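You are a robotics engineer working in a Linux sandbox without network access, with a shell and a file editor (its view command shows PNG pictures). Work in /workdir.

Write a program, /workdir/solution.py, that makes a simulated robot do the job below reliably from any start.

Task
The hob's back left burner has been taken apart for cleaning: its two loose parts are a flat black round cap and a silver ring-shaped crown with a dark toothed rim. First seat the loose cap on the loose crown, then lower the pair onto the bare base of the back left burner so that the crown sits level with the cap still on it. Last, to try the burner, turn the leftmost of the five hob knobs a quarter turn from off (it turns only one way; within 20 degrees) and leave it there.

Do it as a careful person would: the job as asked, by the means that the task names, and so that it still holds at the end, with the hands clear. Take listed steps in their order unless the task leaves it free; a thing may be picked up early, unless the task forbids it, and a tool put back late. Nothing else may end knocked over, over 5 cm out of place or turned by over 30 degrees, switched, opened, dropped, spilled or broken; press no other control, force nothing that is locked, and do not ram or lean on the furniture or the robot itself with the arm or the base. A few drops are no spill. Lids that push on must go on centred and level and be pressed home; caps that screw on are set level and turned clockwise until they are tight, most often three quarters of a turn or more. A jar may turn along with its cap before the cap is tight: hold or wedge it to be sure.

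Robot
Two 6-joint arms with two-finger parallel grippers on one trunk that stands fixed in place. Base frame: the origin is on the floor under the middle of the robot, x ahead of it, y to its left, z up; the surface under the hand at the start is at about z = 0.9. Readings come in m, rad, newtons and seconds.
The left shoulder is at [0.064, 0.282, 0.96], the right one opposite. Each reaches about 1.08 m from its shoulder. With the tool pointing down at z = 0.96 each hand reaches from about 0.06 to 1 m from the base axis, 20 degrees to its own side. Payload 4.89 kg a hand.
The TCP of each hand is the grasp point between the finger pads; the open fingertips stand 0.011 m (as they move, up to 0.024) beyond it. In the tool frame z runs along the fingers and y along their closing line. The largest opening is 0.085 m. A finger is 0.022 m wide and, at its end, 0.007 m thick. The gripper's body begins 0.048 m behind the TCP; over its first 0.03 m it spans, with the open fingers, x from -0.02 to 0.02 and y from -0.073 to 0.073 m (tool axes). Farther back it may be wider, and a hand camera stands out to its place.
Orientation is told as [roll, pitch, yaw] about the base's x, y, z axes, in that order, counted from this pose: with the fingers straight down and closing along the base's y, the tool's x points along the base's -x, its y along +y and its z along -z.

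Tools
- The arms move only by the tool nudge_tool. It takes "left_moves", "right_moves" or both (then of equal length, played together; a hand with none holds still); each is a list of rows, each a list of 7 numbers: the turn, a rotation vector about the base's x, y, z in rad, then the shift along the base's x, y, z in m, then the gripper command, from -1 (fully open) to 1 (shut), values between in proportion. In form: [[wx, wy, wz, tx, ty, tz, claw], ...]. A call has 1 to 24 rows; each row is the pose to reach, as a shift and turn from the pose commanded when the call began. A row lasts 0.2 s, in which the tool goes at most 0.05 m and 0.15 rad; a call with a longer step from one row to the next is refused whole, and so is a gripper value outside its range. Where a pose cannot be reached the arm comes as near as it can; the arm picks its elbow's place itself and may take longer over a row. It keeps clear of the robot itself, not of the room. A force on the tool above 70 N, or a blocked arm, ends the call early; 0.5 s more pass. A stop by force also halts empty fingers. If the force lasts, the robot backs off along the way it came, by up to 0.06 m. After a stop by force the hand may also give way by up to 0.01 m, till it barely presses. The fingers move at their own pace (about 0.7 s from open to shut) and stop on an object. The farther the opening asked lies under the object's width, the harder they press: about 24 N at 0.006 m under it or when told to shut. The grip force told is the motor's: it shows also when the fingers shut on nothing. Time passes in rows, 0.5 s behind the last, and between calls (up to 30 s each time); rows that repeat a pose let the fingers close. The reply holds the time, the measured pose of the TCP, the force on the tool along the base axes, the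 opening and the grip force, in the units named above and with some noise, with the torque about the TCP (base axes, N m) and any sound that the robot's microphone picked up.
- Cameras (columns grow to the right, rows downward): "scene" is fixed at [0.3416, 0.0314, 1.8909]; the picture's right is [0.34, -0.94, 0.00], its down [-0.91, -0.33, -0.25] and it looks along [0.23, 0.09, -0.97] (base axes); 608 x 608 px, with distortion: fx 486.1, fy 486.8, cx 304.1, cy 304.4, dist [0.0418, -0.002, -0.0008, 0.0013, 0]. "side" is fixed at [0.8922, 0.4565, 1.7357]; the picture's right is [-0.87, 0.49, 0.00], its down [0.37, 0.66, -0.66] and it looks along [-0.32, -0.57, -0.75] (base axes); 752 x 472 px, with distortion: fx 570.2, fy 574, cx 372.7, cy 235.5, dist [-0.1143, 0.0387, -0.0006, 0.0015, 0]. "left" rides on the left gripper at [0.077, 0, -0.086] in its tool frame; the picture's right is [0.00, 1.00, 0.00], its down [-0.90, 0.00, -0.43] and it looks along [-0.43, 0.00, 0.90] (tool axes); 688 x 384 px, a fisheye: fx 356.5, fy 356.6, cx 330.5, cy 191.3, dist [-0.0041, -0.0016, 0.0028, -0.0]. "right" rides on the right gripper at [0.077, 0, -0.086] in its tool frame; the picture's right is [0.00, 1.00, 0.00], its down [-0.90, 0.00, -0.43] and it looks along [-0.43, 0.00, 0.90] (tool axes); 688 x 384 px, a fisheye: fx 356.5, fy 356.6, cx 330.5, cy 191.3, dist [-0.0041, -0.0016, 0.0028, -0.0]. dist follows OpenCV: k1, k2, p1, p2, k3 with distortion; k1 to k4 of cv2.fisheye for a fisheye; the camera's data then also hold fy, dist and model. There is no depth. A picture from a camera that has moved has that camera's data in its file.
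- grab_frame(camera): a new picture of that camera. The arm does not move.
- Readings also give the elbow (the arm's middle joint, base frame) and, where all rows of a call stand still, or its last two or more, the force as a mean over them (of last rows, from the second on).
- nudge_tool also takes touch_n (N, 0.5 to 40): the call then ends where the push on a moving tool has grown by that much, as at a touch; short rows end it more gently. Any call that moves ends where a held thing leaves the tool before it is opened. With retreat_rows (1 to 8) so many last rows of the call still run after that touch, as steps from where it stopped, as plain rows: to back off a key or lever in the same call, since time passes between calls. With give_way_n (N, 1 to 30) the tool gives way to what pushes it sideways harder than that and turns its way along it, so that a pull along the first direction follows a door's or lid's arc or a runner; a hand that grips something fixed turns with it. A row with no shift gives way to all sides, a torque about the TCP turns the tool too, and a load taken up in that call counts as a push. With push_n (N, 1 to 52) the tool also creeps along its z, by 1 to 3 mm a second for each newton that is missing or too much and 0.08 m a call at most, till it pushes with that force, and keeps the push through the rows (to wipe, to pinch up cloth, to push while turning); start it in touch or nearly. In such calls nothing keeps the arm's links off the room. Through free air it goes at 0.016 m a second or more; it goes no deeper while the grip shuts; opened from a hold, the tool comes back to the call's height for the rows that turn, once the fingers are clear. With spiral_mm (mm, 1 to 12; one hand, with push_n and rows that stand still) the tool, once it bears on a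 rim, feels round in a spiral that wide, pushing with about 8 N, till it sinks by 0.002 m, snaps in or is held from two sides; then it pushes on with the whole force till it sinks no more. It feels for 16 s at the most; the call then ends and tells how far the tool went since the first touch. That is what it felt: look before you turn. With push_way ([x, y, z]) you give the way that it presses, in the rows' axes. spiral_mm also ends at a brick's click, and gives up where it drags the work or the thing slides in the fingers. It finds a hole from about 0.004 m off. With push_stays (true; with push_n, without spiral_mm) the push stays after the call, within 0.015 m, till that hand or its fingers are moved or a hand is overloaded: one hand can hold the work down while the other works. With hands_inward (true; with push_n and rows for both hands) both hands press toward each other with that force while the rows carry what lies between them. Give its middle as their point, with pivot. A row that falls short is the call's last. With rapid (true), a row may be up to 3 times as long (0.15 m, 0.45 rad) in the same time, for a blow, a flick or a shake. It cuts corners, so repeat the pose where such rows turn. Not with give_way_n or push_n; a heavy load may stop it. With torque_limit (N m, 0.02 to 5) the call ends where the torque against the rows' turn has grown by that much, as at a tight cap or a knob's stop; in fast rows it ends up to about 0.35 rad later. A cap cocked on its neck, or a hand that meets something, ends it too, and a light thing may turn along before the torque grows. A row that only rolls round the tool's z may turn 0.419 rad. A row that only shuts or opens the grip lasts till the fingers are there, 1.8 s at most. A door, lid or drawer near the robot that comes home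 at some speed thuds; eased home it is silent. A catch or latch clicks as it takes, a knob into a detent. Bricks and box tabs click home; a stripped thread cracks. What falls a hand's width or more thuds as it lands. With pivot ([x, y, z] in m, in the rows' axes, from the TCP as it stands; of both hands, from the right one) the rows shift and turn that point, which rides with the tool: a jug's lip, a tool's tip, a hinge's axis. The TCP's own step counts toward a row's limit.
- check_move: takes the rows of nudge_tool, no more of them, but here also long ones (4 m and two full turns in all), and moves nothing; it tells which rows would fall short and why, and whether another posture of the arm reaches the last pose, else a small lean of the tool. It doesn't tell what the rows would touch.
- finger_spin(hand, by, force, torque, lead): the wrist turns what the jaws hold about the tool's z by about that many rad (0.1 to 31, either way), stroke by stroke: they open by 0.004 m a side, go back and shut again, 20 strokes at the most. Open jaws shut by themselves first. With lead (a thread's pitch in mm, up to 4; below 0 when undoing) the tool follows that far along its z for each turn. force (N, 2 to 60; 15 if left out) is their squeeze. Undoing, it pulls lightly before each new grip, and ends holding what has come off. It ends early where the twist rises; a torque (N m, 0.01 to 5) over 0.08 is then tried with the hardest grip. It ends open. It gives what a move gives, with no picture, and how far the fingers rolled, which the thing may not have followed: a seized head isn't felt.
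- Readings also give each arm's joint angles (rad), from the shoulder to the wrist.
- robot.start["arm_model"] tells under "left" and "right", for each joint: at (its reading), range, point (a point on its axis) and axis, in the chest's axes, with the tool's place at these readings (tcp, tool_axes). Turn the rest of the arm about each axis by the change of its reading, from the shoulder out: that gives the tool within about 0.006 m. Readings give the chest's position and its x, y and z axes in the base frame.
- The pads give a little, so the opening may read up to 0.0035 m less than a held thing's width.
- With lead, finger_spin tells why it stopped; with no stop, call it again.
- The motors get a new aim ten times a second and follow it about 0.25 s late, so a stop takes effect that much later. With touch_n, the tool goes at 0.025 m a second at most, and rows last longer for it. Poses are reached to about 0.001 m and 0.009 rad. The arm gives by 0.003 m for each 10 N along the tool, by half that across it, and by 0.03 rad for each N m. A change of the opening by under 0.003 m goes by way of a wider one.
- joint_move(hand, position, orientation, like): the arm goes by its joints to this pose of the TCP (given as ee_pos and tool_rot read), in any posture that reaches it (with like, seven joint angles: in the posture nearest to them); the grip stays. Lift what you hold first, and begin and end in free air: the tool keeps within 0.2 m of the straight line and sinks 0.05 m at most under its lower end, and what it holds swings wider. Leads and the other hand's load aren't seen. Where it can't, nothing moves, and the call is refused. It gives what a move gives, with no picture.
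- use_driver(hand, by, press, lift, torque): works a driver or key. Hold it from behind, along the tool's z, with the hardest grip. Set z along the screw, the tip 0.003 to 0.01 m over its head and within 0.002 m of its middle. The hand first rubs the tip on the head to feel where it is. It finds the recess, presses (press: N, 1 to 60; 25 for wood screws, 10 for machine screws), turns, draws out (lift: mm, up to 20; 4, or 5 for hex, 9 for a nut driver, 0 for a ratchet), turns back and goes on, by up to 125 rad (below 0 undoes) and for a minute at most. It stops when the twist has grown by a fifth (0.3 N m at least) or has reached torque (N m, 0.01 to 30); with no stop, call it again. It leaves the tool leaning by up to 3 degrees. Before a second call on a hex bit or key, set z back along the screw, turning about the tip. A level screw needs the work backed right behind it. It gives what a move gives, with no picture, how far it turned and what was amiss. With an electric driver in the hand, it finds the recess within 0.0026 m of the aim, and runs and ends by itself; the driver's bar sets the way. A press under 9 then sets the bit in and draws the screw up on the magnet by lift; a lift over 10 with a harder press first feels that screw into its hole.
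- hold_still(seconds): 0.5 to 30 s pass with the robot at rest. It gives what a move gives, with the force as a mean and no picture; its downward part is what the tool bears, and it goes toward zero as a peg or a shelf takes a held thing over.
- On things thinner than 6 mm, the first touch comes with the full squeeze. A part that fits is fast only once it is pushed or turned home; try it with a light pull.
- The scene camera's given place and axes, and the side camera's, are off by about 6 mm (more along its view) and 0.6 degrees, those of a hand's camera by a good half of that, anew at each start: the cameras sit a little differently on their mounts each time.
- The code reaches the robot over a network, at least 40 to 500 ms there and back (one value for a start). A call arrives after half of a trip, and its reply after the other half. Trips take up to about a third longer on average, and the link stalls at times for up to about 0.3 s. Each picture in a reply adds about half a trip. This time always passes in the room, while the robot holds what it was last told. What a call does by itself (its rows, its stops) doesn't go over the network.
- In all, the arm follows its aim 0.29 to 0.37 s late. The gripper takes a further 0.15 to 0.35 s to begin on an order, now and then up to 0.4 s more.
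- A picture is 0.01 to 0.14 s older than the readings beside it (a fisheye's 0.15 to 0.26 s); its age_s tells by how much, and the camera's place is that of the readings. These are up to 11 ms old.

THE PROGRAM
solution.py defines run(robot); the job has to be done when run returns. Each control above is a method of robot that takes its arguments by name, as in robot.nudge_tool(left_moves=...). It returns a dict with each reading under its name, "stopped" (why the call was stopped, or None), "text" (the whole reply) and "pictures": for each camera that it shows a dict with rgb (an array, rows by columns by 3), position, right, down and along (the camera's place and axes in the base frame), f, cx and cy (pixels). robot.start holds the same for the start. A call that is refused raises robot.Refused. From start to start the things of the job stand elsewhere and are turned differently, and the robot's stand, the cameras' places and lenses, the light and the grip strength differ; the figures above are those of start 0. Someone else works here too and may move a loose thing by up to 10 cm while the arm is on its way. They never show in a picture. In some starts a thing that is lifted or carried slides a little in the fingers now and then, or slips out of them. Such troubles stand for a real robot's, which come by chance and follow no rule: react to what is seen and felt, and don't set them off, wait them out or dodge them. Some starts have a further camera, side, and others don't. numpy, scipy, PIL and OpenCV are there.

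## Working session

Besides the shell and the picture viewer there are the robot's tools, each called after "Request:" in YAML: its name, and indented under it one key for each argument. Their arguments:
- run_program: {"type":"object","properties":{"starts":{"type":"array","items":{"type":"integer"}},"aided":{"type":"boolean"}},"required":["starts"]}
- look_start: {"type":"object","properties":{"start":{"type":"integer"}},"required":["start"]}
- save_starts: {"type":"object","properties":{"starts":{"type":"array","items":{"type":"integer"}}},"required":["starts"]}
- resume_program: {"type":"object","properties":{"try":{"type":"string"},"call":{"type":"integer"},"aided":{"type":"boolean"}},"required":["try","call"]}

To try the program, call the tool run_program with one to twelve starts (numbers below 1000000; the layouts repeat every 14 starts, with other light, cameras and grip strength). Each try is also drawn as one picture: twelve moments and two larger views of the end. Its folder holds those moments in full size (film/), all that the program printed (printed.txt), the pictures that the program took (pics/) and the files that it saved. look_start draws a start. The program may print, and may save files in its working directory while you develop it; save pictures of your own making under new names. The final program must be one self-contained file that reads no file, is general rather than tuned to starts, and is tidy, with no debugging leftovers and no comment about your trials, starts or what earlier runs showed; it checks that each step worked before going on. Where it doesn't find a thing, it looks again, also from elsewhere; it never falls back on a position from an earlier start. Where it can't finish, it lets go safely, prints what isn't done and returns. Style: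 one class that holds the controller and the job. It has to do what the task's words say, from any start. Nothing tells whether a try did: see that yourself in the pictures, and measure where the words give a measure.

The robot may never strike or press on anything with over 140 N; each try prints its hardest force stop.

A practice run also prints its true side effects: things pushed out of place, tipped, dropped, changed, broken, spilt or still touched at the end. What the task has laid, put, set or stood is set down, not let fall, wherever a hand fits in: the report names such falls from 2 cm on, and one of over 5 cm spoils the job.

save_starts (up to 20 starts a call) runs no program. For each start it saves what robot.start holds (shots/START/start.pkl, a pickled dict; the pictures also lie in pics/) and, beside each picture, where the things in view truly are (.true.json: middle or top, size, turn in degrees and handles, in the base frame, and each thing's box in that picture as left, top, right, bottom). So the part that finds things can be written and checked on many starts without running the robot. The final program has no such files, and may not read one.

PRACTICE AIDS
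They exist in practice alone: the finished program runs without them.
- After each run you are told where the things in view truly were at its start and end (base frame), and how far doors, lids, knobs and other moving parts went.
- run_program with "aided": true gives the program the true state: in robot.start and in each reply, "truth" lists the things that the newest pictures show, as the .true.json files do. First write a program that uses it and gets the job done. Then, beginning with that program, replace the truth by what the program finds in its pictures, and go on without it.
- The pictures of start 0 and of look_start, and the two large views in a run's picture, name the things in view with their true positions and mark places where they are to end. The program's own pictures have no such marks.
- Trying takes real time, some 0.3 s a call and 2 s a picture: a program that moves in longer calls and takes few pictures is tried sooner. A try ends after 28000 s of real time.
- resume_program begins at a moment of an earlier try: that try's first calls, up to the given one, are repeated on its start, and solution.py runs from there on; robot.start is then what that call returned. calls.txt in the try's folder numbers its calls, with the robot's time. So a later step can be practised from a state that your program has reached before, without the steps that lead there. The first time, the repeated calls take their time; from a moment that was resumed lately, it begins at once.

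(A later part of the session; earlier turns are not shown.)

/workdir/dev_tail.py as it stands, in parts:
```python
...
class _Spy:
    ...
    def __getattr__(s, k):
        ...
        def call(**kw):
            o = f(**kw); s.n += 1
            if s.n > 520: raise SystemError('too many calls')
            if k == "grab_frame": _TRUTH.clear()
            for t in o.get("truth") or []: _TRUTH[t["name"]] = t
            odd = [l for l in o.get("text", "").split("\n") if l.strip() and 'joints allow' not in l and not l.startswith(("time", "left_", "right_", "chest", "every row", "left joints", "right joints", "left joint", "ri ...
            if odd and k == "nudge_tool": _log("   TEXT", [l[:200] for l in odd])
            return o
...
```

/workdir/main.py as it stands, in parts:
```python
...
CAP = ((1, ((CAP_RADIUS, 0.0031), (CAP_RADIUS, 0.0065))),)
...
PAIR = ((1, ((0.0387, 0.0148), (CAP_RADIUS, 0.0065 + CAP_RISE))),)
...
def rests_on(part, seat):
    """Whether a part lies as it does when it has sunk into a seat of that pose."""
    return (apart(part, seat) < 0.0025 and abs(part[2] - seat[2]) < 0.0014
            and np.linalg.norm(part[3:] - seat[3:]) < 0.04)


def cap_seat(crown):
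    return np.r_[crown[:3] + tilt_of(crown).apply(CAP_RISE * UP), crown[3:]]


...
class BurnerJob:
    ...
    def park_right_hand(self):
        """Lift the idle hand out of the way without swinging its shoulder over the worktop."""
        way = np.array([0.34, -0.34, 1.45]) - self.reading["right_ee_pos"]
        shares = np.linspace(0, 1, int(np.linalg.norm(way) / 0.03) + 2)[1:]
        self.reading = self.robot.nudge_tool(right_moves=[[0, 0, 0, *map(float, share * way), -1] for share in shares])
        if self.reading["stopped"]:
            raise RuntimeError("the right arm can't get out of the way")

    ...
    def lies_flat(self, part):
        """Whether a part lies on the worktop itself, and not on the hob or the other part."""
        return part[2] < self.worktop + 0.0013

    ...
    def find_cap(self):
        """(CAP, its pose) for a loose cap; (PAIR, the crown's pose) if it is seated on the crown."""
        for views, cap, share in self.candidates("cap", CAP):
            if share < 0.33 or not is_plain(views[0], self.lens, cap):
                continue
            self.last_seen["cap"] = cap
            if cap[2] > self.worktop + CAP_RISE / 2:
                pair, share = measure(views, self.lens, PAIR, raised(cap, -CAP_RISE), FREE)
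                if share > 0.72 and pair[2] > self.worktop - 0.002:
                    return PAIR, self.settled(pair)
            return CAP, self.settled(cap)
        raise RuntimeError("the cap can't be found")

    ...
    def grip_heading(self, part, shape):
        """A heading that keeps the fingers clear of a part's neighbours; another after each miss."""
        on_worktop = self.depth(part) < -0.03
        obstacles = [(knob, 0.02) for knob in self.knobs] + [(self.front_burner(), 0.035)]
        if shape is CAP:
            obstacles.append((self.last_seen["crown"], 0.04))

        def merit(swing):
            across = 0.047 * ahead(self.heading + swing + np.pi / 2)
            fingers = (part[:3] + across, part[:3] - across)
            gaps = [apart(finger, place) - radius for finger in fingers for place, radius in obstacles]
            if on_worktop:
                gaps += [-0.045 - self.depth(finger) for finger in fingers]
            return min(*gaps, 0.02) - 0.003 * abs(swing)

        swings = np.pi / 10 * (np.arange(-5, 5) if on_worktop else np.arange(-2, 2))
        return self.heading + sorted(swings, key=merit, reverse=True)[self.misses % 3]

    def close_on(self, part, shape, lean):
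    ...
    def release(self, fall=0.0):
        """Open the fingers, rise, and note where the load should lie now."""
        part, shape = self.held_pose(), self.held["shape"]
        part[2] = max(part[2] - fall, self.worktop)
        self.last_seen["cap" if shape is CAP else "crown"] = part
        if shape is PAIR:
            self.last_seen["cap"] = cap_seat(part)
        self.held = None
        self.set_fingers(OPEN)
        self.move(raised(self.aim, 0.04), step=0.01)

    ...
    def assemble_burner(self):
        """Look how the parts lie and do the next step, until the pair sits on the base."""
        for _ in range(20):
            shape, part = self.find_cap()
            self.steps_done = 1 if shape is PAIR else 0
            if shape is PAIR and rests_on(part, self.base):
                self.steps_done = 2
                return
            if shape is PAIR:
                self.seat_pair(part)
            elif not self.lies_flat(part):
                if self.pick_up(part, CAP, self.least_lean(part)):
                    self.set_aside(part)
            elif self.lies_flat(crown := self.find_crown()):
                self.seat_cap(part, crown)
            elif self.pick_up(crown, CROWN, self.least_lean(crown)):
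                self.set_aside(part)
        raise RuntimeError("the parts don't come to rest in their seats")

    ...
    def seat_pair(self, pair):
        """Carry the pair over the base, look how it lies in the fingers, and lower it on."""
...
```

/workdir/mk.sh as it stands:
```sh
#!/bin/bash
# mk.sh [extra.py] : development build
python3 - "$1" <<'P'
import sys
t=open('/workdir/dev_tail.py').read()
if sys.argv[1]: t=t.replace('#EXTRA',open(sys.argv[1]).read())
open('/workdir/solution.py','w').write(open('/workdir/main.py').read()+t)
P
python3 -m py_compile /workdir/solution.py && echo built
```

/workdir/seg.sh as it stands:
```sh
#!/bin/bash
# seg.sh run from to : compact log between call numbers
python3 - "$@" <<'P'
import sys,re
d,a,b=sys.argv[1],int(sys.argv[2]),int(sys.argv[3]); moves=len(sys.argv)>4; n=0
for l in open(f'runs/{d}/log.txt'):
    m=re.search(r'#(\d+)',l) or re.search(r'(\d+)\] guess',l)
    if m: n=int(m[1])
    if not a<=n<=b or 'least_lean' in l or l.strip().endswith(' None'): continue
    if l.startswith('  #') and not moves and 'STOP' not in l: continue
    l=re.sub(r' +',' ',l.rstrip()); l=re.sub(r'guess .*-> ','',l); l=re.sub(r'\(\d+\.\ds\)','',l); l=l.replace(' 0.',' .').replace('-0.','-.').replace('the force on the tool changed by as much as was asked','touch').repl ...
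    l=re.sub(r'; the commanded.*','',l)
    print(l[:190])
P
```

```bash
cd /workdir && python3 - <<'E'
s=open('main.py').read()
def rep(a,b):
    global s
    assert s.count(a)==1,(s.count(a),a)
    s=s.replace(a,b)
rep('''        """A heading that keeps the fingers clear of a part's neighbours; another after each miss."""
''','''        """A heading that keeps the fingers clear of a part's neighbours.

        The toothed rim stands out beyond the cap only in some directions, so each miss shifts the choice.
        """
''')
rep('''        swings = np.pi / 10 * (np.arange(-5, 5) if on_worktop else np.arange(-2, 2))
        return self.heading + sorted(swings, key=merit, reverse=True)[self.misses % 3]
''','''        swings = np.radians(np.arange(-108, 90, 36) + (0, 18, 9, 27)[self.misses % 4])
        least, most = (-1.6, 1.3) if on_worktop else (-0.65, 0.5)
        return self.heading + max(swings[(least < swings) & (swings < most)], key=merit)
''')
rep('''                if share > 0.72 and pair[2] > self.worktop - 0.002:
''','''                # A pair that lies askew on the hob shows less of its outline.
                enough = 0.72 if self.lies_flat(pair) or rests_on(pair, self.base) else 0.58
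                if share > enough and pair[2] > self.worktop - 0.002:
''')
rep('''        for _ in range(20):
            shape, part = self.find_cap()
''','''        for _ in range(40):
            shape, part = self.find_cap()
''')
rep('''            if shape is PAIR:
                self.seat_pair(part)
            elif not self.lies_flat(part):
''','''            if shape is PAIR and self.misses >= 4:
                # The crown can't be gripped under this cap: take the cap off and begin again.
                shape, part = CAP, cap_seat(part)
            if shape is PAIR:
                self.seat_pair(part)
            elif not self.lies_flat(part):
''')
rep('''        shares = np.linspace(0, 1, int(np.linalg.norm(way) / 0.03) + 2)[1:]
        self.reading = self.robot.nudge_tool(right_moves=[[0, 0, 0, *map(float, share * way), -1] for share in shares])
''','''        rows = [[0, 0, 0, *(way * row / 16).tolist(), -1] for row in range(1, 17)]
        self.reading = self.robot.nudge_tool(right_moves=rows)
''')
open('main.py','w').write(s)
E
awk 'length>112{print FILENAME": "FNR": "length}' main.py; sed -i 's/if s.n > 520/if s.n > 900/' dev_tail.py; cat brief.py; ./mk.sh
```

```text
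main.py: 156: 119
main.py: 240: 116
main.py: 565: 116
main.py: 579: 113
main.py: 878: 119
import sys,re,glob
for d in sys.argv[1:]:
    out=[]; 
    for l in open(d+'/log.txt'):
        m=re.match(r'   MEAS (\w+) v\[([\d, ]+)\].*-> (\S+) (\S+) (\S+) t\((\S+) (\S+)\) share (\S+)',l)
        if m: out.append(f"{m[1].lower()[:5]}{'3' if ',' in m[2] else ''}:{m[8].replace('0.','.')}"); continue
        m=re.match(r'   CALIB.*share (\S+)',l)
        if m: out.append('CAL:'+m[1]); continue
        m=re.match(r'< (pick_up|lower_into|check_grip) (\w+)',l)
        if m: out.append(m[1].split('_')[0].upper()+('' if m[2]=='True' else '!FAIL')); continue
        m=re.match(r'> (put_down|set_aside|turn_knob)',l)
        if m: out.append('['+m[1]+']'); continue
        if 'STOP' in l and "row's lin" not in l: out.append('<STOP '+l.split('STOP')[1].strip()[:90]+'>')
        if 'TEXT' in l and 'click' not in l and 'joints allow' not in l: out.append('<'+l.strip()[5:110]+'>')
        if 'FORCE' in l: out.append('\n   {'+l.strip()[6:]+'}')
        if 'Traceback' in l: out.append('CRASH')
    print(d.split('/')[-1],' '.join(out))
built
```

Request:
run_program:
  starts: [200,201,202,203,204,205,206,207,208,209]
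  aided: true

```text
start 200: the program ran to its end; ended at 236 s after 145 calls; force stops 0; side effects: none; picture: runs/015_start200/film.png
truly, at the start (base frame, m): medium burner cap middle [0.409, -0.095, 0.904], turned -90.0 degrees; back left burner crown top [0.45, 0.1, 0.916], turned -90.0 degrees; medium burner crown middle [0.45, 0.1, 0.908], turned -90.0 degrees; back left burner knob middle [0.569, -0.053, 0.916], turned to 0.0 degrees (shut 0.0, open 150.0); middle burner knob middle [0.569, -0.185, 0.916], turned to 0.0 degrees (shut 0.0, open 150.0); front left burner knob middle [0.569, -0.119, 0.916], turned to 0.0 degrees (shut 0.0, open 150.0); front right burner knob middle [0.569, -0.251, 0.916], turned to 0.0 degrees (shut 0.0, open 150.0); back right burner knob middle [0.569, -0.317, 0.916], turned to 0.0 degrees (shut 0.0, open 150.0); striped tea towel middle [0.666, 0.28, 0.911]; small saucepan middle [0.738, -0.195, 0.996], turned -176.0 degrees; small burner cap middle [0.699, 0.018, 0.935], turned -90.0 degrees
truly, at the end (base frame, m): medium burner cap middle [0.903, 0.026, 0.935], turned -72.0 degrees; back left burner crown top [0.904, 0.026, 0.934], turned -52.0 degrees; medium burner crown middle [0.904, 0.026, 0.926], turned -52.0 degrees; back left burner knob middle [0.569, -0.053, 0.916], turned to 89.8 degrees (shut 0.0, open 150.0); striped tea towel middle [0.666, 0.28, 0.911]; small burner cap middle [0.699, 0.018, 0.935], turned -90.0 degrees; small burner crown middle [0.699, 0.018, 0.926], turned -90.0 degrees; front left burner knob middle [0.569, -0.119, 0.916], turned to 0.0 degrees (shut 0.0, open 150.0)
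truly, parts that move: back left burner knob turns from 0 (shut) to 150 (open) degrees: 0 at the start, 0 to 89.8 on the way, 89.8 at the end; middle burner knob turns from 0 (shut) to 150 (open) degrees: 0 at the start, 0 to 0 on the way, 0 at the end; front left burner knob turns from 0 (shut) to 150 (open) degrees: 0 at the start, 0 to 0 on the way, 0 at the end; front right burner knob turns from 0 (shut) to 150 (open) degrees: 0 at the start, 0 to 0 on the way, 0 at the end; back right burner knob turns from 0 (shut) to 150 (open) degrees: 0 at the start, 0 to 0 on the way, 0 at the end; kitchen timer dial turns from 0 (shut) to 355 (open) degrees: 0 at the start, 0 to 0 on the way, 0 at the end; pepper grinder head turns from 0 (shut) to 360 (open) degrees: 0 at the start, 0 to 0 on the way, 0 at the end; salt grinder head turns from 0 (shut) to 360 (open) degrees: -0 at the start, -0 to -0 on the way, -0 at the end
Done: the burner is together and its knob is turned a quarter turn.

start 201: the program ran to its end; ended at 203 s after 116 calls; force stops 0; side effects: none; picture: runs/015_start201/film.png
truly, at the start (base frame, m): medium burner cap middle [0.521, -0.069, 0.904], turned -7.0 degrees; back left burner crown top [0.5, 0.15, 0.916], turned -90.0 degrees; medium burner crown middle [0.5, 0.15, 0.908], turned -90.0 degrees; back left burner knob middle [0.619, -0.003, 0.916], turned to 0.0 degrees (shut 0.0, open 150.0); front left burner knob middle [0.619, -0.069, 0.916], turned to 0.0 degrees (shut 0.0, open 150.0); small burner cap middle [0.749, 0.068, 0.935], turned -90.0 degrees; small burner crown middle [0.749, 0.068, 0.926], turned -90.0 degrees; middle burner knob middle [0.619, -0.135, 0.916], turned to 0.0 degrees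 (shut 0.0, open 150.0); striped tea towel middle [0.716, 0.33, 0.911]; front right burner knob middle [0.619, -0.201, 0.916], turned to 0.0 degrees (shut 0.0, open 150.0)
truly, at the end (base frame, m): medium burner cap middle [0.954, 0.077, 0.935], turned -7.0 degrees; back left burner crown top [0.954, 0.076, 0.934], turned -90.0 degrees; medium burner crown middle [0.954, 0.076, 0.926], turned -90.0 degrees; back left burner knob middle [0.619, -0.003, 0.916], turned to 90.0 degrees (shut 0.0, open 150.0); striped tea towel middle [0.716, 0.33, 0.911]; front left burner knob middle [0.619, -0.069, 0.916], turned to 0.0 degrees (shut 0.0, open 150.0); small burner cap middle [0.749, 0.068, 0.935], turned -90.0 degrees; small burner crown middle [0.749, 0.068, 0.926], turned -90.0 degrees
truly, parts that move: back left burner knob turns from 0 (shut) to 150 (open) degrees: 0 at the start, 0 to 90 on the way, 90 at the end; front left burner knob turns from 0 (shut) to 150 (open) degrees: 0 at the start, 0 to 0 on the way, 0 at the end; middle burner knob turns from 0 (shut) to 150 (open) degrees: 0 at the start, 0 to 0 on the way, 0 at the end; front right burner knob turns from 0 (shut) to 150 (open) degrees: 0 at the start, 0 to 0 on the way, 0 at the end; back right burner knob turns from 0 (shut) to 150 (open) degrees: 0 at the start, 0 to 0 on the way, 0 at the end; top narrow unit drawer slides from 0 (shut) to 660 (open) mm: 0 at the start, 0 to 0 on the way, 0 at the end; second narrow unit drawer slides from 0 (shut) to 660 (open) mm: 0 at the start, 0 to 0 on the way, 0 at the end; top wide unit pan drawer slides from 0 (shut) to 660 (open) mm: 0 at the start, 0 to 0 on the way, 0 at the end
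Done: the burner is together and its knob is turned a quarter turn.

start 202: the program ran to its end; ended at 191 s after 116 calls; force stops 0; side effects: none; picture: runs/015_start202/film.png
truly, at the start (base frame, m): medium burner cap middle [0.411, -0.028, 0.904], turned -12.0 degrees; back left burner crown top [0.45, 0.15, 0.916], turned -90.0 degrees; medium burner crown middle [0.45, 0.15, 0.908], turned -90.0 degrees; back left burner knob middle [0.569, -0.003, 0.916], turned to 0.0 degrees (shut 0.0, open 150.0); front right burner knob middle [0.569, -0.201, 0.916], turned to 0.0 degrees (shut 0.0, open 150.0); back right burner knob middle [0.569, -0.267, 0.916], turned to 0.0 degrees (shut 0.0, open 150.0); middle burner knob middle [0.569, -0.135, 0.916], turned to 0.0 degrees (shut 0.0, open 150.0); front left burner knob middle [0.569, -0.069, 0.916], turned to 0.0 degrees (shut 0.0, open 150.0); small saucepan middle [0.739, -0.145, 0.996], turned -176.0 degrees; egg middle [0.805, -0.098, 0.975], turned 42.0 degrees; egg middle [0.824, -0.165, 0.975], turned 148.0 degrees; wok burner cap middle [0.803, -0.136, 0.932], turned -90.0 degrees; wok burner crown middle [0.803, -0.136, 0.924], turned -90.0 degrees; centre pan support middle [0.807, -0.135, 0.927], turned -90.0 degrees; right pan support middle [0.807, -0.343, 0.927], turned -90.0 degrees; small burner cap middle [0.699, 0.068, 0.935], turned -90.0 degrees
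truly, at the end (base frame, m): medium burner cap middle [0.904, 0.075, 0.935], turned -12.0 degrees; back left burner crown top [0.905, 0.077, 0.934], turned -90.0 degrees; medium burner crown middle [0.905, 0.077, 0.926], turned -90.0 degrees; back left burner knob middle [0.569, -0.003, 0.916], turned to 89.9 degrees (shut 0.0, open 150.0); striped tea towel middle [0.666, 0.33, 0.911]; small burner cap middle [0.699, 0.068, 0.935], turned -90.0 degrees; small burner crown middle [0.699, 0.068, 0.926], turned -90.0 degrees; front left burner knob middle [0.569, -0.069, 0.916], turned to 0.0 degrees (shut 0.0, open 150.0); middle burner knob middle [0.569, -0.135, 0.916], turned to 0.0 degrees (shut 0.0, open 150.0)
truly, parts that move: back left burner knob turns from 0 (shut) to 150 (open) degrees: 0 at the start, 0 to 89.9 on the way, 89.9 at the end; front right burner knob turns from 0 (shut) to 150 (open) degrees: 0 at the start, 0 to 0 on the way, 0 at the end; back right burner knob turns from 0 (shut) to 150 (open) degrees: 0 at the start, 0 to 0 on the way, 0 at the end; middle burner knob turns from 0 (shut) to 150 (open) degrees: 0 at the start, 0 to 0 on the way, 0 at the end; front left burner knob turns from 0 (shut) to 150 (open) degrees: 0 at the start, 0 to 0 on the way, 0 at the end; pepper grinder head turns from 0 (shut) to 360 (open) degrees: 0 at the start, 0 to 0 on the way, 0 at the end; salt grinder head turns from 0 (shut) to 360 (open) degrees: -0 at the start, -0 to -0 on the way, -0 at the end; kitchen timer dial turns from 0 (shut) to 355 (open) degrees: 0 at the start, 0 to 0 on the way, 0 at the end
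Done: the burner is together and its knob is turned a quarter turn.

start 203: the program ran to its end; ended at 179 s after 115 calls; force stops 0; side effects: none; picture: runs/015_start203/film.png
truly, at the start (base frame, m): medium burner cap middle [0.479, -0.057, 0.904], turned -139.0 degrees; back left burner crown top [0.45, 0.1, 0.916], turned -90.0 degrees; medium burner crown middle [0.45, 0.1, 0.908], turned -90.0 degrees; back left burner knob middle [0.569, -0.053, 0.916], turned to 0.0 degrees (shut 0.0, open 150.0); front left burner knob middle [0.569, -0.119, 0.916], turned to 0.0 degrees (shut 0.0, open 150.0); middle burner knob middle [0.569, -0.185, 0.916], turned to 0.0 degrees (shut 0.0, open 150.0); striped tea towel middle [0.666, 0.28, 0.911]; front right burner knob middle [0.569, -0.251, 0.916], turned to 0.0 degrees (shut 0.0, open 150.0); small burner cap middle [0.698, 0.018, 0.935], turned -90.0 degrees; back right burner knob middle [0.569, -0.317, 0.916], turned to 0.0 degrees (shut 0.0, open 150.0); small burner crown middle [0.698, 0.019, 0.926], turned -90.0 degrees; small saucepan middle [0.739, -0.194, 0.996], turned -175.0 degrees; egg middle [0.805, -0.148, 0.975], turned 42.0 degrees; kitchen timer dial middle [0.865, 0.305, 0.948], turned to 0.0 degrees (shut 0.0, open 355.0); egg middle [0.824, -0.214, 0.975], turned 148.0 degrees; kitchen timer middle [0.865, 0.305, 0.917], turned -75.0 degrees
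truly, at the end (base frame, m): medium burner cap middle [0.903, 0.025, 0.935], turned -139.0 degrees; back left burner crown top [0.904, 0.026, 0.934], turned -90.0 degrees; medium burner crown middle [0.904, 0.026, 0.926], turned -90.0 degrees; back left burner knob middle [0.569, -0.053, 0.916], turned to 89.4 degrees (shut 0.0, open 150.0); striped tea towel middle [0.666, 0.28, 0.911]; small burner cap middle [0.698, 0.018, 0.935], turned -90.0 degrees; small burner crown middle [0.698, 0.019, 0.926], turned -90.0 degrees; front left burner knob middle [0.569, -0.119, 0.916], turned to 0.0 degrees (shut 0.0, open 150.0)
truly, parts that move: back left burner knob turns from 0 (shut) to 150 (open) degrees: 0 at the start, 0 to 89.4 on the way, 89.4 at the end; front left burner knob turns from 0 (shut) to 150 (open) degrees: 0 at the start, 0 to 0 on the way, 0 at the end; middle burner knob turns from 0 (shut) to 150 (open) degrees: 0 at the start, 0 to 0 on the way, 0 at the end; front right burner knob turns from 0 (shut) to 150 (open) degrees: 0 at the start, 0 to 0 on the way, 0 at the end; back right burner knob turns from 0 (shut) to 150 (open) degrees: 0 at the start, 0 to 0 on the way, 0 at the end; kitchen timer dial turns from 0 (shut) to 355 (open) degrees: 0 at the start, 0 to 0 on the way, 0 at the end; pepper grinder head turns from 0 (shut) to 360 (open) degrees: 0 at the start, 0 to 0 on the way, 0 at the end; salt grinder head turns from 0 (shut) to 360 (open) degrees: -0 at the start, -0 to -0 on the way, -0 at the end
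Done: the burner is together and its knob is turned a quarter turn.

start 204: the program ran to its end; ended at 248 s after 154 calls; force stops 0; side effects: none; picture: runs/015_start204/film.png
truly, at the start (base frame, m): medium burner cap middle [0.412, 0.001, 0.904], turned -61.0 degrees; back left burner crown top [0.45, 0.15, 0.916], turned -90.0 degrees; medium burner crown middle [0.45, 0.15, 0.908], turned -90.0 degrees; back left burner knob middle [0.569, -0.003, 0.916], turned to 0.0 degrees (shut 0.0, open 150.0); front right burner knob middle [0.569, -0.201, 0.916], turned to 0.0 degrees (shut 0.0, open 150.0); middle burner knob middle [0.569, -0.135, 0.916], turned to 0.0 degrees (shut 0.0, open 150.0); back right burner knob middle [0.569, -0.267, 0.916], turned to 0.0 degrees (shut 0.0, open 150.0); front left burner knob middle [0.569, -0.069, 0.916], turned to 0.0 degrees (shut 0.0, open 150.0); small saucepan middle [0.739, -0.144, 0.996], turned -175.0 degrees; egg middle [0.805, -0.098, 0.975], turned 42.0 degrees; small burner cap middle [0.698, 0.068, 0.935], turned -90.0 degrees
truly, at the end (base frame, m): medium burner cap middle [0.904, 0.075, 0.935], turned -60.0 degrees; back left burner crown top [0.904, 0.076, 0.934], turned -89.0 degrees; medium burner crown middle [0.904, 0.076, 0.926], turned -89.0 degrees; back left burner knob middle [0.569, -0.003, 0.916], turned to 89.7 degrees (shut 0.0, open 150.0); striped tea towel middle [0.666, 0.33, 0.911]; small burner cap middle [0.698, 0.068, 0.935], turned -90.0 degrees; small burner crown middle [0.698, 0.069, 0.926], turned -90.0 degrees; front left burner knob middle [0.569, -0.069, 0.916], turned to 0.0 degrees (shut 0.0, open 150.0); middle burner knob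 middle [0.569, -0.135, 0.916], turned to 0.0 degrees (shut 0.0, open 150.0)
truly, parts that move: back left burner knob turns from 0 (shut) to 150 (open) degrees: 0 at the start, 0 to 89.7 on the way, 89.7 at the end; front right burner knob turns from 0 (shut) to 150 (open) degrees: 0 at the start, 0 to 0 on the way, 0 at the end; middle burner knob turns from 0 (shut) to 150 (open) degrees: 0 at the start, 0 to 0 on the way, 0 at the end; back right burner knob turns from 0 (shut) to 150 (open) degrees: 0 at the start, 0 to 0 on the way, 0 at the end; front left burner knob turns from 0 (shut) to 150 (open) degrees: 0 at the start, 0 to 0 on the way, 0 at the end; pepper grinder head turns from 0 (shut) to 360 (open) degrees: 0 at the start, 0 to 0 on the way, 0 at the end; salt grinder head turns from 0 (shut) to 360 (open) degrees: -0 at the start, -0 to -0 on the way, -0 at the end; kitchen timer dial turns from 0 (shut) to 355 (open) degrees: 0 at the start, 0 to 0 on the way, 0 at the end
Done: the burner is together and its knob is turned a quarter turn.

start 205: the program ran to its end; ended at 246 s after 128 calls; force stops 0; side effects: none; picture: runs/015_start205/film.png
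truly, at the start (base frame, m): medium burner cap middle [0.34, -0.012, 0.904], turned -2.0 degrees; back left burner crown top [0.4, 0.1, 0.916], turned -90.0 degrees; medium burner crown middle [0.4, 0.1, 0.908], turned -90.0 degrees; back left burner knob middle [0.519, -0.053, 0.916], turned to 0.0 degrees (shut 0.0, open 150.0); striped tea towel middle [0.616, 0.28, 0.911]; small burner cap middle [0.648, 0.018, 0.935], turned -90.0 degrees; small burner crown middle [0.648, 0.019, 0.926], turned -90.0 degrees; kitchen timer dial middle [0.815, 0.305, 0.948], turned to 0.0 degrees (shut 0.0, open 355.0); middle burner knob middle [0.519, -0.185, 0.916], turned to 0.0 degrees (shut 0.0, open 150.0); front left burner knob middle [0.519, -0.119, 0.916], turned to 0.0 degrees (shut 0.0, open 150.0); top narrow unit drawer middle [0.54, 0.275, 0.778], slid to 0.0 (shut 0.0, open 0.66); front right burner knob middle [0.519, -0.251, 0.916], turned to 0.0 degrees (shut 0.0, open 150.0); kitchen timer middle [0.815, 0.305, 0.917], turned -75.0 degrees; back right burner knob middle [0.519, -0.317, 0.916], turned to 0.0 degrees (shut 0.0, open 150.0); egg cup middle [0.82, 0.395, 0.931], turned -90.0 degrees; bamboo chopping board middle [0.625, 0.585, 0.916], turned -88.0 degrees
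truly, at the end (base frame, m): medium burner cap middle [0.854, 0.026, 0.935], turned -3.0 degrees; back left burner crown top [0.854, 0.026, 0.934], turned -90.0 degrees; medium burner crown middle [0.854, 0.026, 0.926], turned -90.0 degrees; back left burner knob middle [0.519, -0.053, 0.916], turned to 89.3 degrees (shut 0.0, open 150.0); striped tea towel middle [0.616, 0.28, 0.911]; small burner cap middle [0.648, 0.018, 0.935], turned -90.0 degrees; small burner crown middle [0.648, 0.019, 0.926], turned -90.0 degrees; top narrow unit drawer middle [0.54, 0.275, 0.778], slid to 0.0 (shut 0.0, open 0.66); front left burner knob middle [0.519, -0.119, 0.916], turned to 0.0 degrees (shut 0.0, open 150.0)
truly, parts that move: back left burner knob turns from 0 (shut) to 150 (open) degrees: 0 at the start, 0 to 89.3 on the way, 89.3 at the end; kitchen timer dial turns from 0 (shut) to 355 (open) degrees: 0 at the start, 0 to 0 on the way, 0 at the end; middle burner knob turns from 0 (shut) to 150 (open) degrees: 0 at the start, 0 to 0 on the way, 0 at the end; front left burner knob turns from 0 (shut) to 150 (open) degrees: 0 at the start, 0 to 0 on the way, 0 at the end; top narrow unit drawer slides from 0 (shut) to 660 (open) mm: 0 at the start, 0 to 0 on the way, 0 at the end; front right burner knob turns from 0 (shut) to 150 (open) degrees: 0 at the start, 0 to 0 on the way, 0 at the end; back right burner knob turns from 0 (shut) to 150 (open) degrees: 0 at the start, 0 to 0 on the way, 0 at the end; pepper grinder head turns from 0 (shut) to 360 (open) degrees: 0 at the start, 0 to 0 on the way, 0 at the end
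Done: the burner is together and its knob is turned a quarter turn.

start 206: the program ran to its end; ended at 208 s after 132 calls; force stops 0; side effects: none; picture: runs/015_start206/film.png
truly, at the start (base frame, m): medium burner cap middle [0.4, -0.179, 0.904], turned 29.0 degrees; back left burner crown top [0.45, 0.05, 0.916], turned -90.0 degrees; medium burner crown middle [0.45, 0.05, 0.908], turned -90.0 degrees; back left burner knob middle [0.569, -0.103, 0.916], turned to 0.0 degrees (shut 0.0, open 150.0); front left burner knob middle [0.569, -0.169, 0.916], turned to 0.0 degrees (shut 0.0, open 150.0); middle burner knob middle [0.569, -0.235, 0.916], turned to 0.0 degrees (shut 0.0, open 150.0); front right burner knob middle [0.569, -0.301, 0.916], turned to 0.0 degrees (shut 0.0, open 150.0); back right burner knob middle [0.569, -0.367, 0.916], turned to 0.0 degrees (shut 0.0, open 150.0); small burner cap middle [0.698, -0.032, 0.935], turned -90.0 degrees
truly, at the end (base frame, m): medium burner cap middle [0.906, -0.023, 0.935], turned 29.0 degrees; back left burner crown top [0.905, -0.024, 0.934], turned -88.0 degrees; medium burner crown middle [0.905, -0.024, 0.926], turned -88.0 degrees; back left burner knob middle [0.569, -0.103, 0.916], turned to 90.1 degrees (shut 0.0, open 150.0); striped tea towel middle [0.666, 0.23, 0.911]; small burner cap middle [0.698, -0.032, 0.935], turned -90.0 degrees; left pan support middle [0.38, 0.555, 0.922], turned 0.0 degrees; small burner crown middle [0.698, -0.032, 0.926], turned -90.0 degrees
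truly, parts that move: back left burner knob turns from 0 (shut) to 150 (open) degrees: 0 at the start, 0 to 90.1 on the way, 90.1 at the end; front left burner knob turns from 0 (shut) to 150 (open) degrees: 0 at the start, 0 to 0 on the way, 0 at the end; middle burner knob turns from 0 (shut) to 150 (open) degrees: 0 at the start, 0 to 0 on the way, 0 at the end; front right burner knob turns from 0 (shut) to 150 (open) degrees: 0 at the start, 0 to 0 on the way, 0 at the end; back right burner knob turns from 0 (shut) to 150 (open) degrees: 0 at the start, 0 to 0 on the way, 0 at the end; pepper grinder head turns from 0 (shut) to 360 (open) degrees: 0 at the start, 0 to 0 on the way, 0 at the end; salt grinder head turns from 0 (shut) to 360 (open) degrees: -0 at the start, -0 to -0 on the way, -0 at the end; kitchen timer dial turns from 0 (shut) to 355 (open) degrees: 0 at the start, 0 to 0 on the way, 0 at the end
Done: the burner is together and its knob is turned a quarter turn.

start 207: the program ran to its end; ended at 210 s after 116 calls; force stops 0; side effects: none; picture: runs/015_start207/film.png
truly, at the start (base frame, m): medium burner cap middle [0.421, -0.121, 0.904], turned 102.0 degrees; back left burner crown top [0.5, 0.1, 0.916], turned -90.0 degrees; medium burner crown middle [0.5, 0.1, 0.908], turned -90.0 degrees; back left burner knob middle [0.619, -0.053, 0.916], turned to 0.0 degrees (shut 0.0, open 150.0); striped tea towel middle [0.716, 0.28, 0.911]; small burner cap middle [0.749, 0.018, 0.935], turned -90.0 degrees; small burner crown middle [0.749, 0.018, 0.926], turned -90.0 degrees; middle burner knob middle [0.619, -0.185, 0.916], turned to 0.0 degrees (shut 0.0, open 150.0); front right burner knob middle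 [0.619, -0.251, 0.916], turned to 0.0 degrees (shut 0.0, open 150.0); front left burner knob middle [0.619, -0.119, 0.916], turned to 0.0 degrees (shut 0.0, open 150.0); back right burner knob middle [0.619, -0.317, 0.916], turned to 0.0 degrees (shut 0.0, open 150.0)
truly, at the end (base frame, m): medium burner cap middle [0.954, 0.026, 0.935], turned 103.0 degrees; back left burner crown top [0.954, 0.027, 0.934], turned -90.0 degrees; medium burner crown middle [0.954, 0.027, 0.926], turned -90.0 degrees; back left burner knob middle [0.619, -0.053, 0.916], turned to 89.5 degrees (shut 0.0, open 150.0); striped tea towel middle [0.716, 0.28, 0.911]; small burner cap middle [0.749, 0.018, 0.935], turned -90.0 degrees; small burner crown middle [0.749, 0.018, 0.926], turned -90.0 degrees; top narrow unit drawer middle [0.64, 0.275, 0.778], slid to 0.0 (shut 0.0, open 0.66); front left burner knob middle [0.619, -0.119, 0.916], turned to 0.0 degrees (shut 0.0, open 150.0)
truly, parts that move: back left burner knob turns from 0 (shut) to 150 (open) degrees: 0 at the start, 0 to 89.5 on the way, 89.5 at the end; middle burner knob turns from 0 (shut) to 150 (open) degrees: 0 at the start, 0 to 0 on the way, 0 at the end; front right burner knob turns from 0 (shut) to 150 (open) degrees: 0 at the start, 0 to 0 on the way, 0 at the end; front left burner knob turns from 0 (shut) to 150 (open) degrees: 0 at the start, 0 to 0 on the way, 0 at the end; back right burner knob turns from 0 (shut) to 150 (open) degrees: 0 at the start, 0 to 0 on the way, 0 at the end; pepper grinder head turns from 0 (shut) to 360 (open) degrees: 0 at the start, 0 to 0 on the way, 0 at the end; salt grinder head turns from 0 (shut) to 360 (open) degrees: -0 at the start, -0 to -0 on the way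, -0 at the end; top wide unit pan drawer slides from 0 (shut) to 660 (open) mm: 0 at the start, 0 to 0 on the way, 0 at the end
Done: the burner is together and its knob is turned a quarter turn.

start 208: the program ran to its end; ended at 278 s after 172 calls; force stops 0; side effects: none; picture: runs/015_start208/film.png
truly, at the start (base frame, m): medium burner cap middle [0.373, -0.105, 0.904], turned -121.0 degrees; back left burner crown top [0.45, 0.15, 0.916], turned -90.0 degrees; medium burner crown middle [0.45, 0.15, 0.908], turned -90.0 degrees; back left burner knob middle [0.569, -0.003, 0.916], turned to 0.0 degrees (shut 0.0, open 150.0); front right burner knob middle [0.569, -0.201, 0.916], turned to 0.0 degrees (shut 0.0, open 150.0); back right burner knob middle [0.569, -0.267, 0.916], turned to 0.0 degrees (shut 0.0, open 150.0); middle burner knob middle [0.569, -0.135, 0.916], turned to 0.0 degrees (shut 0.0, open 150.0); front left burner knob middle [0.569, -0.069, 0.916], turned to 0.0 degrees (shut 0.0, open 150.0); small saucepan middle [0.739, -0.145, 0.996], turned -176.0 degrees; egg middle [0.805, -0.098, 0.975], turned 42.0 degrees; egg middle [0.824, -0.165, 0.975], turned 148.0 degrees; wok burner cap middle [0.803, -0.136, 0.932], turned -90.0 degrees; wok burner crown middle [0.803, -0.136, 0.924], turned -90.0 degrees; centre pan support middle [0.807, -0.135, 0.927], turned -90.0 degrees; right pan support middle [0.807, -0.343, 0.927], turned -90.0 degrees; small burner cap middle [0.699, 0.068, 0.935], turned -90.0 degrees
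truly, at the end (base frame, m): medium burner cap middle [0.903, 0.076, 0.935], turned -102.0 degrees; back left burner crown top [0.903, 0.076, 0.934], turned -46.0 degrees; medium burner crown middle [0.903, 0.076, 0.926], turned -46.0 degrees; back left burner knob middle [0.569, -0.003, 0.916], turned to 88.3 degrees (shut 0.0, open 150.0); striped tea towel middle [0.666, 0.33, 0.911]; small burner cap middle [0.699, 0.068, 0.935], turned -90.0 degrees; small burner crown middle [0.699, 0.068, 0.926], turned -90.0 degrees; front left burner knob middle [0.569, -0.069, 0.916], turned to 0.0 degrees (shut 0.0, open 150.0); middle burner knob middle [0.569, -0.135, 0.916], turned to 0.0 degrees (shut 0.0, open 150.0)
truly, parts that move: back left burner knob turns from 0 (shut) to 150 (open) degrees: 0 at the start, 0 to 88.3 on the way, 88.3 at the end; front right burner knob turns from 0 (shut) to 150 (open) degrees: 0 at the start, 0 to 0 on the way, 0 at the end; back right burner knob turns from 0 (shut) to 150 (open) degrees: 0 at the start, 0 to 0 on the way, 0 at the end; middle burner knob turns from 0 (shut) to 150 (open) degrees: 0 at the start, 0 to 0 on the way, 0 at the end; front left burner knob turns from 0 (shut) to 150 (open) degrees: 0 at the start, 0 to 0 on the way, 0 at the end; pepper grinder head turns from 0 (shut) to 360 (open) degrees: 0 at the start, 0 to 0 on the way, 0 at the end; salt grinder head turns from 0 (shut) to 360 (open) degrees: -0 at the start, -0 to -0 on the way, -0 at the end; top wide unit pan drawer slides from 0 (shut) to 660 (open) mm: 0 at the start, 0 to 0 on the way, 0 at the end
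Done: the burner is together and its knob is turned a quarter turn.

start 209: the program ran to its end; ended at 269 s after 144 calls; force stops 0; side effects: none; picture: runs/015_start209/film.png
truly, at the start (base frame, m): medium burner cap middle [0.344, -0.131, 0.904], turned -136.0 degrees; back left burner crown top [0.45, 0.05, 0.916], turned -90.0 degrees; medium burner crown middle [0.45, 0.05, 0.908], turned -90.0 degrees; back left burner knob middle [0.569, -0.103, 0.916], turned to 0.0 degrees (shut 0.0, open 150.0); middle burner knob middle [0.569, -0.235, 0.916], turned to 0.0 degrees (shut 0.0, open 150.0); front right burner knob middle [0.569, -0.301, 0.916], turned to 0.0 degrees (shut 0.0, open 150.0); front left burner knob middle [0.569, -0.169, 0.916], turned to 0.0 degrees (shut 0.0, open 150.0); back right burner knob middle [0.569, -0.367, 0.916], turned to 0.0 degrees (shut 0.0, open 150.0); small saucepan middle [0.738, -0.245, 0.996], turned -176.0 degrees; egg middle [0.805, -0.198, 0.975], turned 42.0 degrees; egg middle [0.824, -0.265, 0.975], turned 148.0 degrees; small burner cap middle [0.698, -0.032, 0.935], turned -90.0 degrees; wok burner cap middle [0.803, -0.236, 0.932], turned -90.0 degrees; small burner crown middle [0.698, -0.032, 0.926], turned -90.0 degrees; wok burner crown middle [0.803, -0.236, 0.924], turned -90.0 degrees; centre pan support middle [0.807, -0.235, 0.927], turned -90.0 degrees
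truly, at the end (base frame, m): medium burner cap middle [0.904, -0.024, 0.935], turned -131.0 degrees; back left burner crown top [0.904, -0.024, 0.934], turned -90.0 degrees; medium burner crown middle [0.904, -0.024, 0.926], turned -90.0 degrees; back left burner knob middle [0.569, -0.103, 0.916], turned to 88.8 degrees (shut 0.0, open 150.0); striped tea towel middle [0.666, 0.23, 0.911]; top narrow unit drawer middle [0.59, 0.225, 0.778], slid to 0.0 (shut 0.0, open 0.66); small burner cap middle [0.698, -0.032, 0.935], turned -90.0 degrees; left pan support middle [0.38, 0.555, 0.922], turned 0.0 degrees; small burner crown middle [0.698, -0.032, 0.926], turned -90.0 degrees
truly, parts that move: back left burner knob turns from 0 (shut) to 150 (open) degrees: 0 at the start, 0 to 88.8 on the way, 88.8 at the end; middle burner knob turns from 0 (shut) to 150 (open) degrees: 0 at the start, 0 to 0 on the way, 0 at the end; front right burner knob turns from 0 (shut) to 150 (open) degrees: 0 at the start, 0 to 0 on the way, 0 at the end; front left burner knob turns from 0 (shut) to 150 (open) degrees: 0 at the start, 0 to 0 on the way, 0 at the end; back right burner knob turns from 0 (shut) to 150 (open) degrees: 0 at the start, 0 to 0 on the way, 0 at the end; top narrow unit drawer slides from 0 (shut) to 660 (open) mm: 0 at the start, 0 to 0 on the way, 0 at the end; second narrow unit drawer slides from 0 (shut) to 660 (open) mm: 0 at the start, 0 to 0 on the way, 0 at the end; top wide unit pan drawer slides from 0 (shut) to 660 (open) mm: 0 at the start, 0 to 0 on the way, 0 at the end
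Done: the burner is together and its knob is turned a quarter turn.
```

```bash
cd /workdir && python3 brief.py runs/015_* | sed 's/the force on the tool changed by as much as was asked/touch/g; s/stopped in row [0-9]* (left hand): //g; s/the held thing left the[^>]*/SLIP/g'
```

```text
015_start200 CAL:0.00 CAL:0.99 base3:.97 cap3:.90 crown3:1.00 cap:.85 cap:.84 PICK cap:.80 CHECK crown:1.00 LOWER cap3:.73 pair3:.89 PICK!FAIL cap3:.72 pair3:.88 pair:.93 pair:.93 PICK pair:1.00 CHECK LOWER cap3:.83 pair3:1.00 [turn_knob] knob:.79 knob:.88
015_start201 CAL:0.99 base3:.98 cap3:.83 crown3:.99 cap:.88 cap:.88 PICK cap:.81 CHECK crown:1.00 LOWER cap3:.72 pair3:.91 pair:.86 pair:.99 PICK pair:1.00 CHECK LOWER cap3:.86 pair3:1.00 [turn_knob] knob:.83 knob:.87
015_start202 CAL:0.99 base3:.90 cap3:.79 crown3:.98 cap:.84 cap:.85 PICK cap:.89 CHECK crown:1.00 LOWER cap3:.64 pair3:.80 pair:.76 pair:.93 PICK pair:.97 CHECK LOWER cap3:.79 pair3:.90 [turn_knob] knob:.78 knob:.88
015_start203 CAL:0.97 base3:.99 cap3:.78 crown3:.99 cap:.89 cap:.88 PICK cap:.85 CHECK crown:1.00 LOWER cap3:.78 pair3:.90 pair:.96 pair:.94 PICK pair:1.00 CHECK LOWER cap3:.83 pair3:.99 [turn_knob] knob:.79 knob:.90
015_start204 CAL:0.99 base3:.92 cap3:.91 crown3:1.00 cap:.92 cap:.92 PICK cap:.93 CHECK crown:1.00 LOWER cap3:.68 pair3:.92 pair:.96 pair:.97 PICK cap3:.62 cap3:.58 pair3:.96 pair:1.00 pair:1.00 PICK [put_down] cap3:.72 pair3:.99 pair:.84 pair:.84 PICK pair:.97 CHECK LOWER cap3:.81 pair3:1.00 [turn_knob] knob:.77 knob:.88
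015_start205 CAL:0.98 base3:.90 cap3:.88 crown3:.99 cap:.89 cap:.89 PICK cap:.84 CHECK crown:1.00 LOWER cap3:.56 pair3:.91 pair:.96 pair:.96 PICK!FAIL cap3:.47 pair3:.90 pair:.97 pair:.97 PICK pair:1.00 CHECK LOWER cap3:.84 pair3:1.00 [turn_knob] knob:.84 knob:.88
015_start206 CAL:0.04 CAL:0.99 base3:.96 cap3:.88 crown3:.99 cap:.92 cap:.91 PICK cap:.88 CHECK crown:1.00 LOWER cap3:.51 pair3:.94 pair:.77 pair:.92 PICK pair:1.00 CHECK LOWER cap3:.74 pair3:.93 [turn_knob] knob:.72 knob:.89
015_start207 CAL:0.99 base3:.98 cap3:.88 crown3:.99 cap:.93 cap:.93 PICK cap:.92 CHECK crown:1.00 LOWER cap3:.73 pair3:.87 pair:.93 pair:.93 PICK pair:.97 CHECK LOWER cap3:.83 pair3:1.00 [turn_knob] knob:.72 knob:.86
015_start208 CAL:0.00 CAL:0.98 base3:.93 cap3:.84 crown3:1.00 cap:.74 cap:.69 <STOP SLIP> PICK!FAIL cap3:.67 crown3:1.00 cap:.71 cap:.72 PICK cap:.88 CHECK crown:1.00 LOWER cap3:.71 pair3:.91 PICK!FAIL cap3:.83 pair3:1.00 pair:.93 pair:.93 PICK pair:1.00 CHECK LOWER cap3:.82 pair3:.97 [turn_knob] knob:.80 knob:.87
015_start209 CAL:0.93 base3:.98 cap3:.00 cap3:.24 cap3:.21 cap3:.90 crown3:.99 cap:.96 cap:.96 PICK cap:.91 CHECK crown:1.00 LOWER cap3:.61 pair3:.89 pair:.99 pair:.97 PICK pair:1.00 CHECK LOWER cap3:.81 pair3:1.00 [turn_knob] knob:.74 knob:.91
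```

View /workdir/runs/015_start208/film.png

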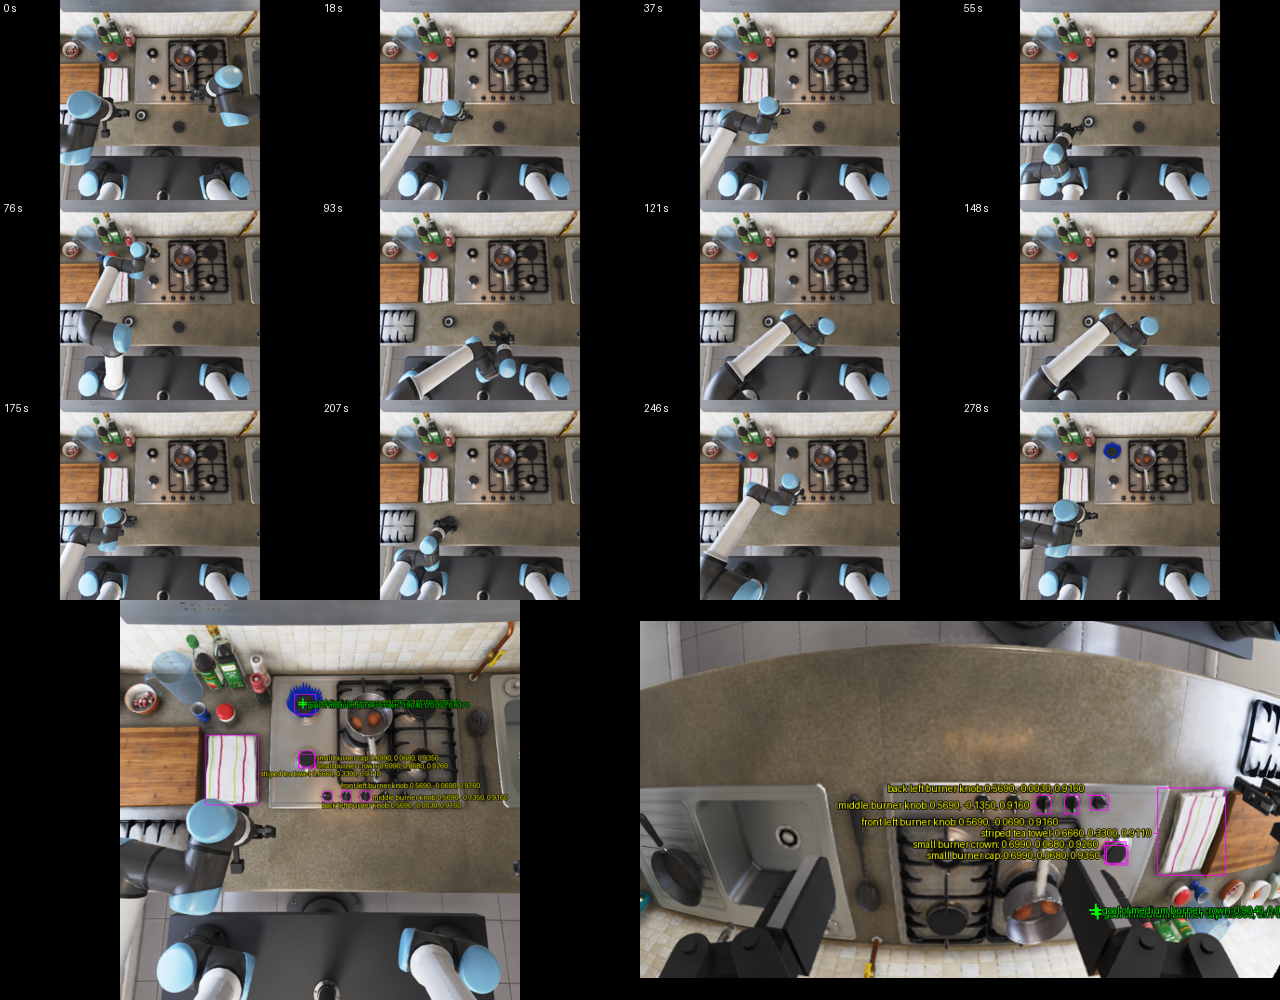

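```bash
cd /workdir && grep -h CALIB runs/015_start20[068]/log.txt | sed -E 's/lens \[.*\]//; s/v\[[^]]*\]//' | cut -c1-170; echo; ./seg.sh 015_start209 36 82 | head -30; echo; ./seg.sh 015_start204 88 125 | head -30
```

```text
   CALIB  0.4424 0.0897 0.8895 t(0.0 -0.0)  share 0.00  cap 0.409 -0.095 0.9000 tilt 0 yaw -90.0 | crown 0.467 0.195 0.8998 tilt 0 yaw -69.0
   CALIB  0.4673 0.1941 0.9000 t(0.0 0.0)  share 0.99  cap 0.409 -0.095 0.9000 tilt 0 yaw -90.0 | crown 0.467 0.195 0.8998 tilt 0 yaw -69.0
   CALIB  0.4433 0.0186 0.8887 t(-0.0 0.0)  share 0.04  cap 0.400 -0.179 0.9000 tilt 0 yaw 29.0 | crown 0.413 0.000 0.8998 tilt 0 yaw -88.0
   CALIB  0.4127 0.0002 0.9000 t(0.0 0.0)  share 0.99  cap 0.400 -0.179 0.9000 tilt 0 yaw 29.0 | crown 0.413 0.000 0.8998 tilt 0 yaw -88.0
   CALIB  0.4497 0.1496 0.9029 t(-0.0 -0.0)  share 0.00  cap 0.373 -0.105 0.9000 tilt 0 yaw -121.0 | crown 0.408 0.233 0.8998 tilt 0 yaw -68.0
   CALIB  0.4072 0.2323 0.8999 t(0.0 0.0)  share 0.98  cap 0.373 -0.105 0.9000 tilt 0 yaw -121.0 | crown 0.408 0.233 0.8998 tilt 0 yaw -68.0

 MEAS CAP v[39, 41, 43] .3403 -.1327 .9069 t(6.7 2.9) share .00  cap .397 -.214 .9000 tilt 0 yaw -132.0 | crown .450 .050 .8998 tilt 0 yaw -90.0
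 MEAS CAP v[47, 49, 51] .4506 .0485 .9022 t(2.3 -5.0) share .24  cap .397 -.214 .9000 tilt 0 yaw -132.0 | crown .450 .050 .8998 tilt 0 yaw -90.0
 PEAKS cap v54 .53(0.452,0.046) .9
 PEAKS cap v54 .36(0.446,0.052) .915
 PEAKS cap v54 .93
 MEAS CAP v[57, 59, 61] .4530 .0473 .9007 t(3.7 -5.9) share .21  cap .397 -.214 .9000 tilt 0 yaw -132.0 | crown .450 .050 .8998 tilt 0 yaw -90.0
 PEAKS cap v65 .91(0.396,-.214) .36(0.452,0.054) .32(0.570,-.082) .9
 PEAKS cap v65 .92(0.394,-.210) .44(0.446,0.046) .33(0.560,-.082) .915
 PEAKS cap v65 .89(0.390,-.204) .38(0.442,0.036) .93
 MEAS CAP v[68, 70, 72] .3966 -.2135 .9006 t(-.2 .2) share .90  cap .397 -.214 .9000 tilt 0 yaw -132.0 | crown .450 .050 .8998 tilt 0 yaw -90.0
< find_cap ('CAP', array([ .3966, -.2135, .9003, . , . ]))
> find_crown #72
 MEAS CROWN v[76, 78, 80] .4497 .0503 .8999 t(-.1 -.1) share .99  cap .397 -.214 .9000 tilt 0 yaw -132.0 | crown .450 .050 .8998 tilt 0 yaw -90.0
< find_crown [0.4497 .0503 .9003 . . ]
> seat_cap #80
> pick_up #82

 MEAS CAP v[88, 90, 92] .5016 .1632 .9176 t(-.4 -7.9) share .62  cap .503 .162 .9170 tilt 7 yaw -60.0 | crown .504 .163 .9038 tilt 7 yaw -89.0
 MEAS CAP v[95, 97, 99] .5012 .1630 .9169 t(-.7 -9.9) share .58  cap .503 .162 .9170 tilt 7 yaw -60.0 | crown .504 .163 .9038 tilt 7 yaw -89.0
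 MEAS PAIR v[95, 97, 99] .5043 .1627 .9040 t(-.5 -7.7) share .96  cap .503 .162 .9170 tilt 7 yaw -60.0 | crown .504 .163 .9038 tilt 7 yaw -89.0
< find_cap ('PAIR', array([ .5043, .1627, .904 , -.0091, -.1346]))
> seat_pair #99
> pick_up #99
 MEAS PAIR v[103] .5048 .1624 .9040 t(-.5 -7.7) share 1.00  cap .503 .162 .9170 tilt 8 yaw -61.0 | crown .504 .162 .9038 tilt 8 yaw -89.0
 MEAS PAIR v[103] .5044 .1623 .9044 t(-.6 -7.8) share 1.00  cap .503 .162 .9170 tilt 8 yaw -61.0 | crown .504 .162 .9038 tilt 8 yaw -89.0
< pick_up True [-.004 .0004 -.0208 .3601 .0004 .9329]
> put_down #107
 #108 t163.1 goal [ .7896 .1165 .918 .0005 -.3684 -.0032] err [0.1 .4 7.8] op .0791 gf 22.0 F [0.0, .5, .5] STOP stopped in row 18: touch
> release #108
> find_cap #110
 MEAS CAP v[113, 115, 117] .7914 .1176 .9183 t(-.7 -2.1) share .72  cap .793 .117 .9180 tilt 0 yaw -61.0 | crown .793 .117 .9048 tilt 0 yaw -89.0
 MEAS PAIR v[113, 115, 117] .7928 .1173 .9053 t(-.2 -.1) share .99  cap .793 .117 .9180 tilt 0 yaw -61.0 | crown .793 .117 .9048 tilt 0 yaw -89.0
< find_cap ('PAIR', array([ .7928, .1173, .9053, -.0039, -.0015]))
> seat_pair #117
> pick_up #117
 MEAS PAIR v[121] .7925 .1178 .9053 t(-.2 -.1) share .84  cap .793 .117 .9180 tilt 0 yaw -60.0 | crown .793 .117 .9048 tilt 0 yaw -89.0
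 MEAS PAIR v[121] .7926 .1179 .9053 t(-.1 -.2) share .84  cap .793 .117 .9180 tilt 0 yaw -60.0 | crown .793 .117 .9048 tilt 0 yaw -89.0
< pick_up True [-.0079 .0005 -.0195 .4781 -.004 .8783]
> check_grip #124
 MEAS PAIR v[125] .9055 .0761 .9341 t(-.2 -.3) share .97  cap .906 .075 .9470 tilt 0 yaw -60.0 | crown .906 .076 .9328 tilt 0 yaw -89.0
< check_grip True [-.0071 .0007 -.0194 .4771 -.0008 .8789]
> lower_into #125
```

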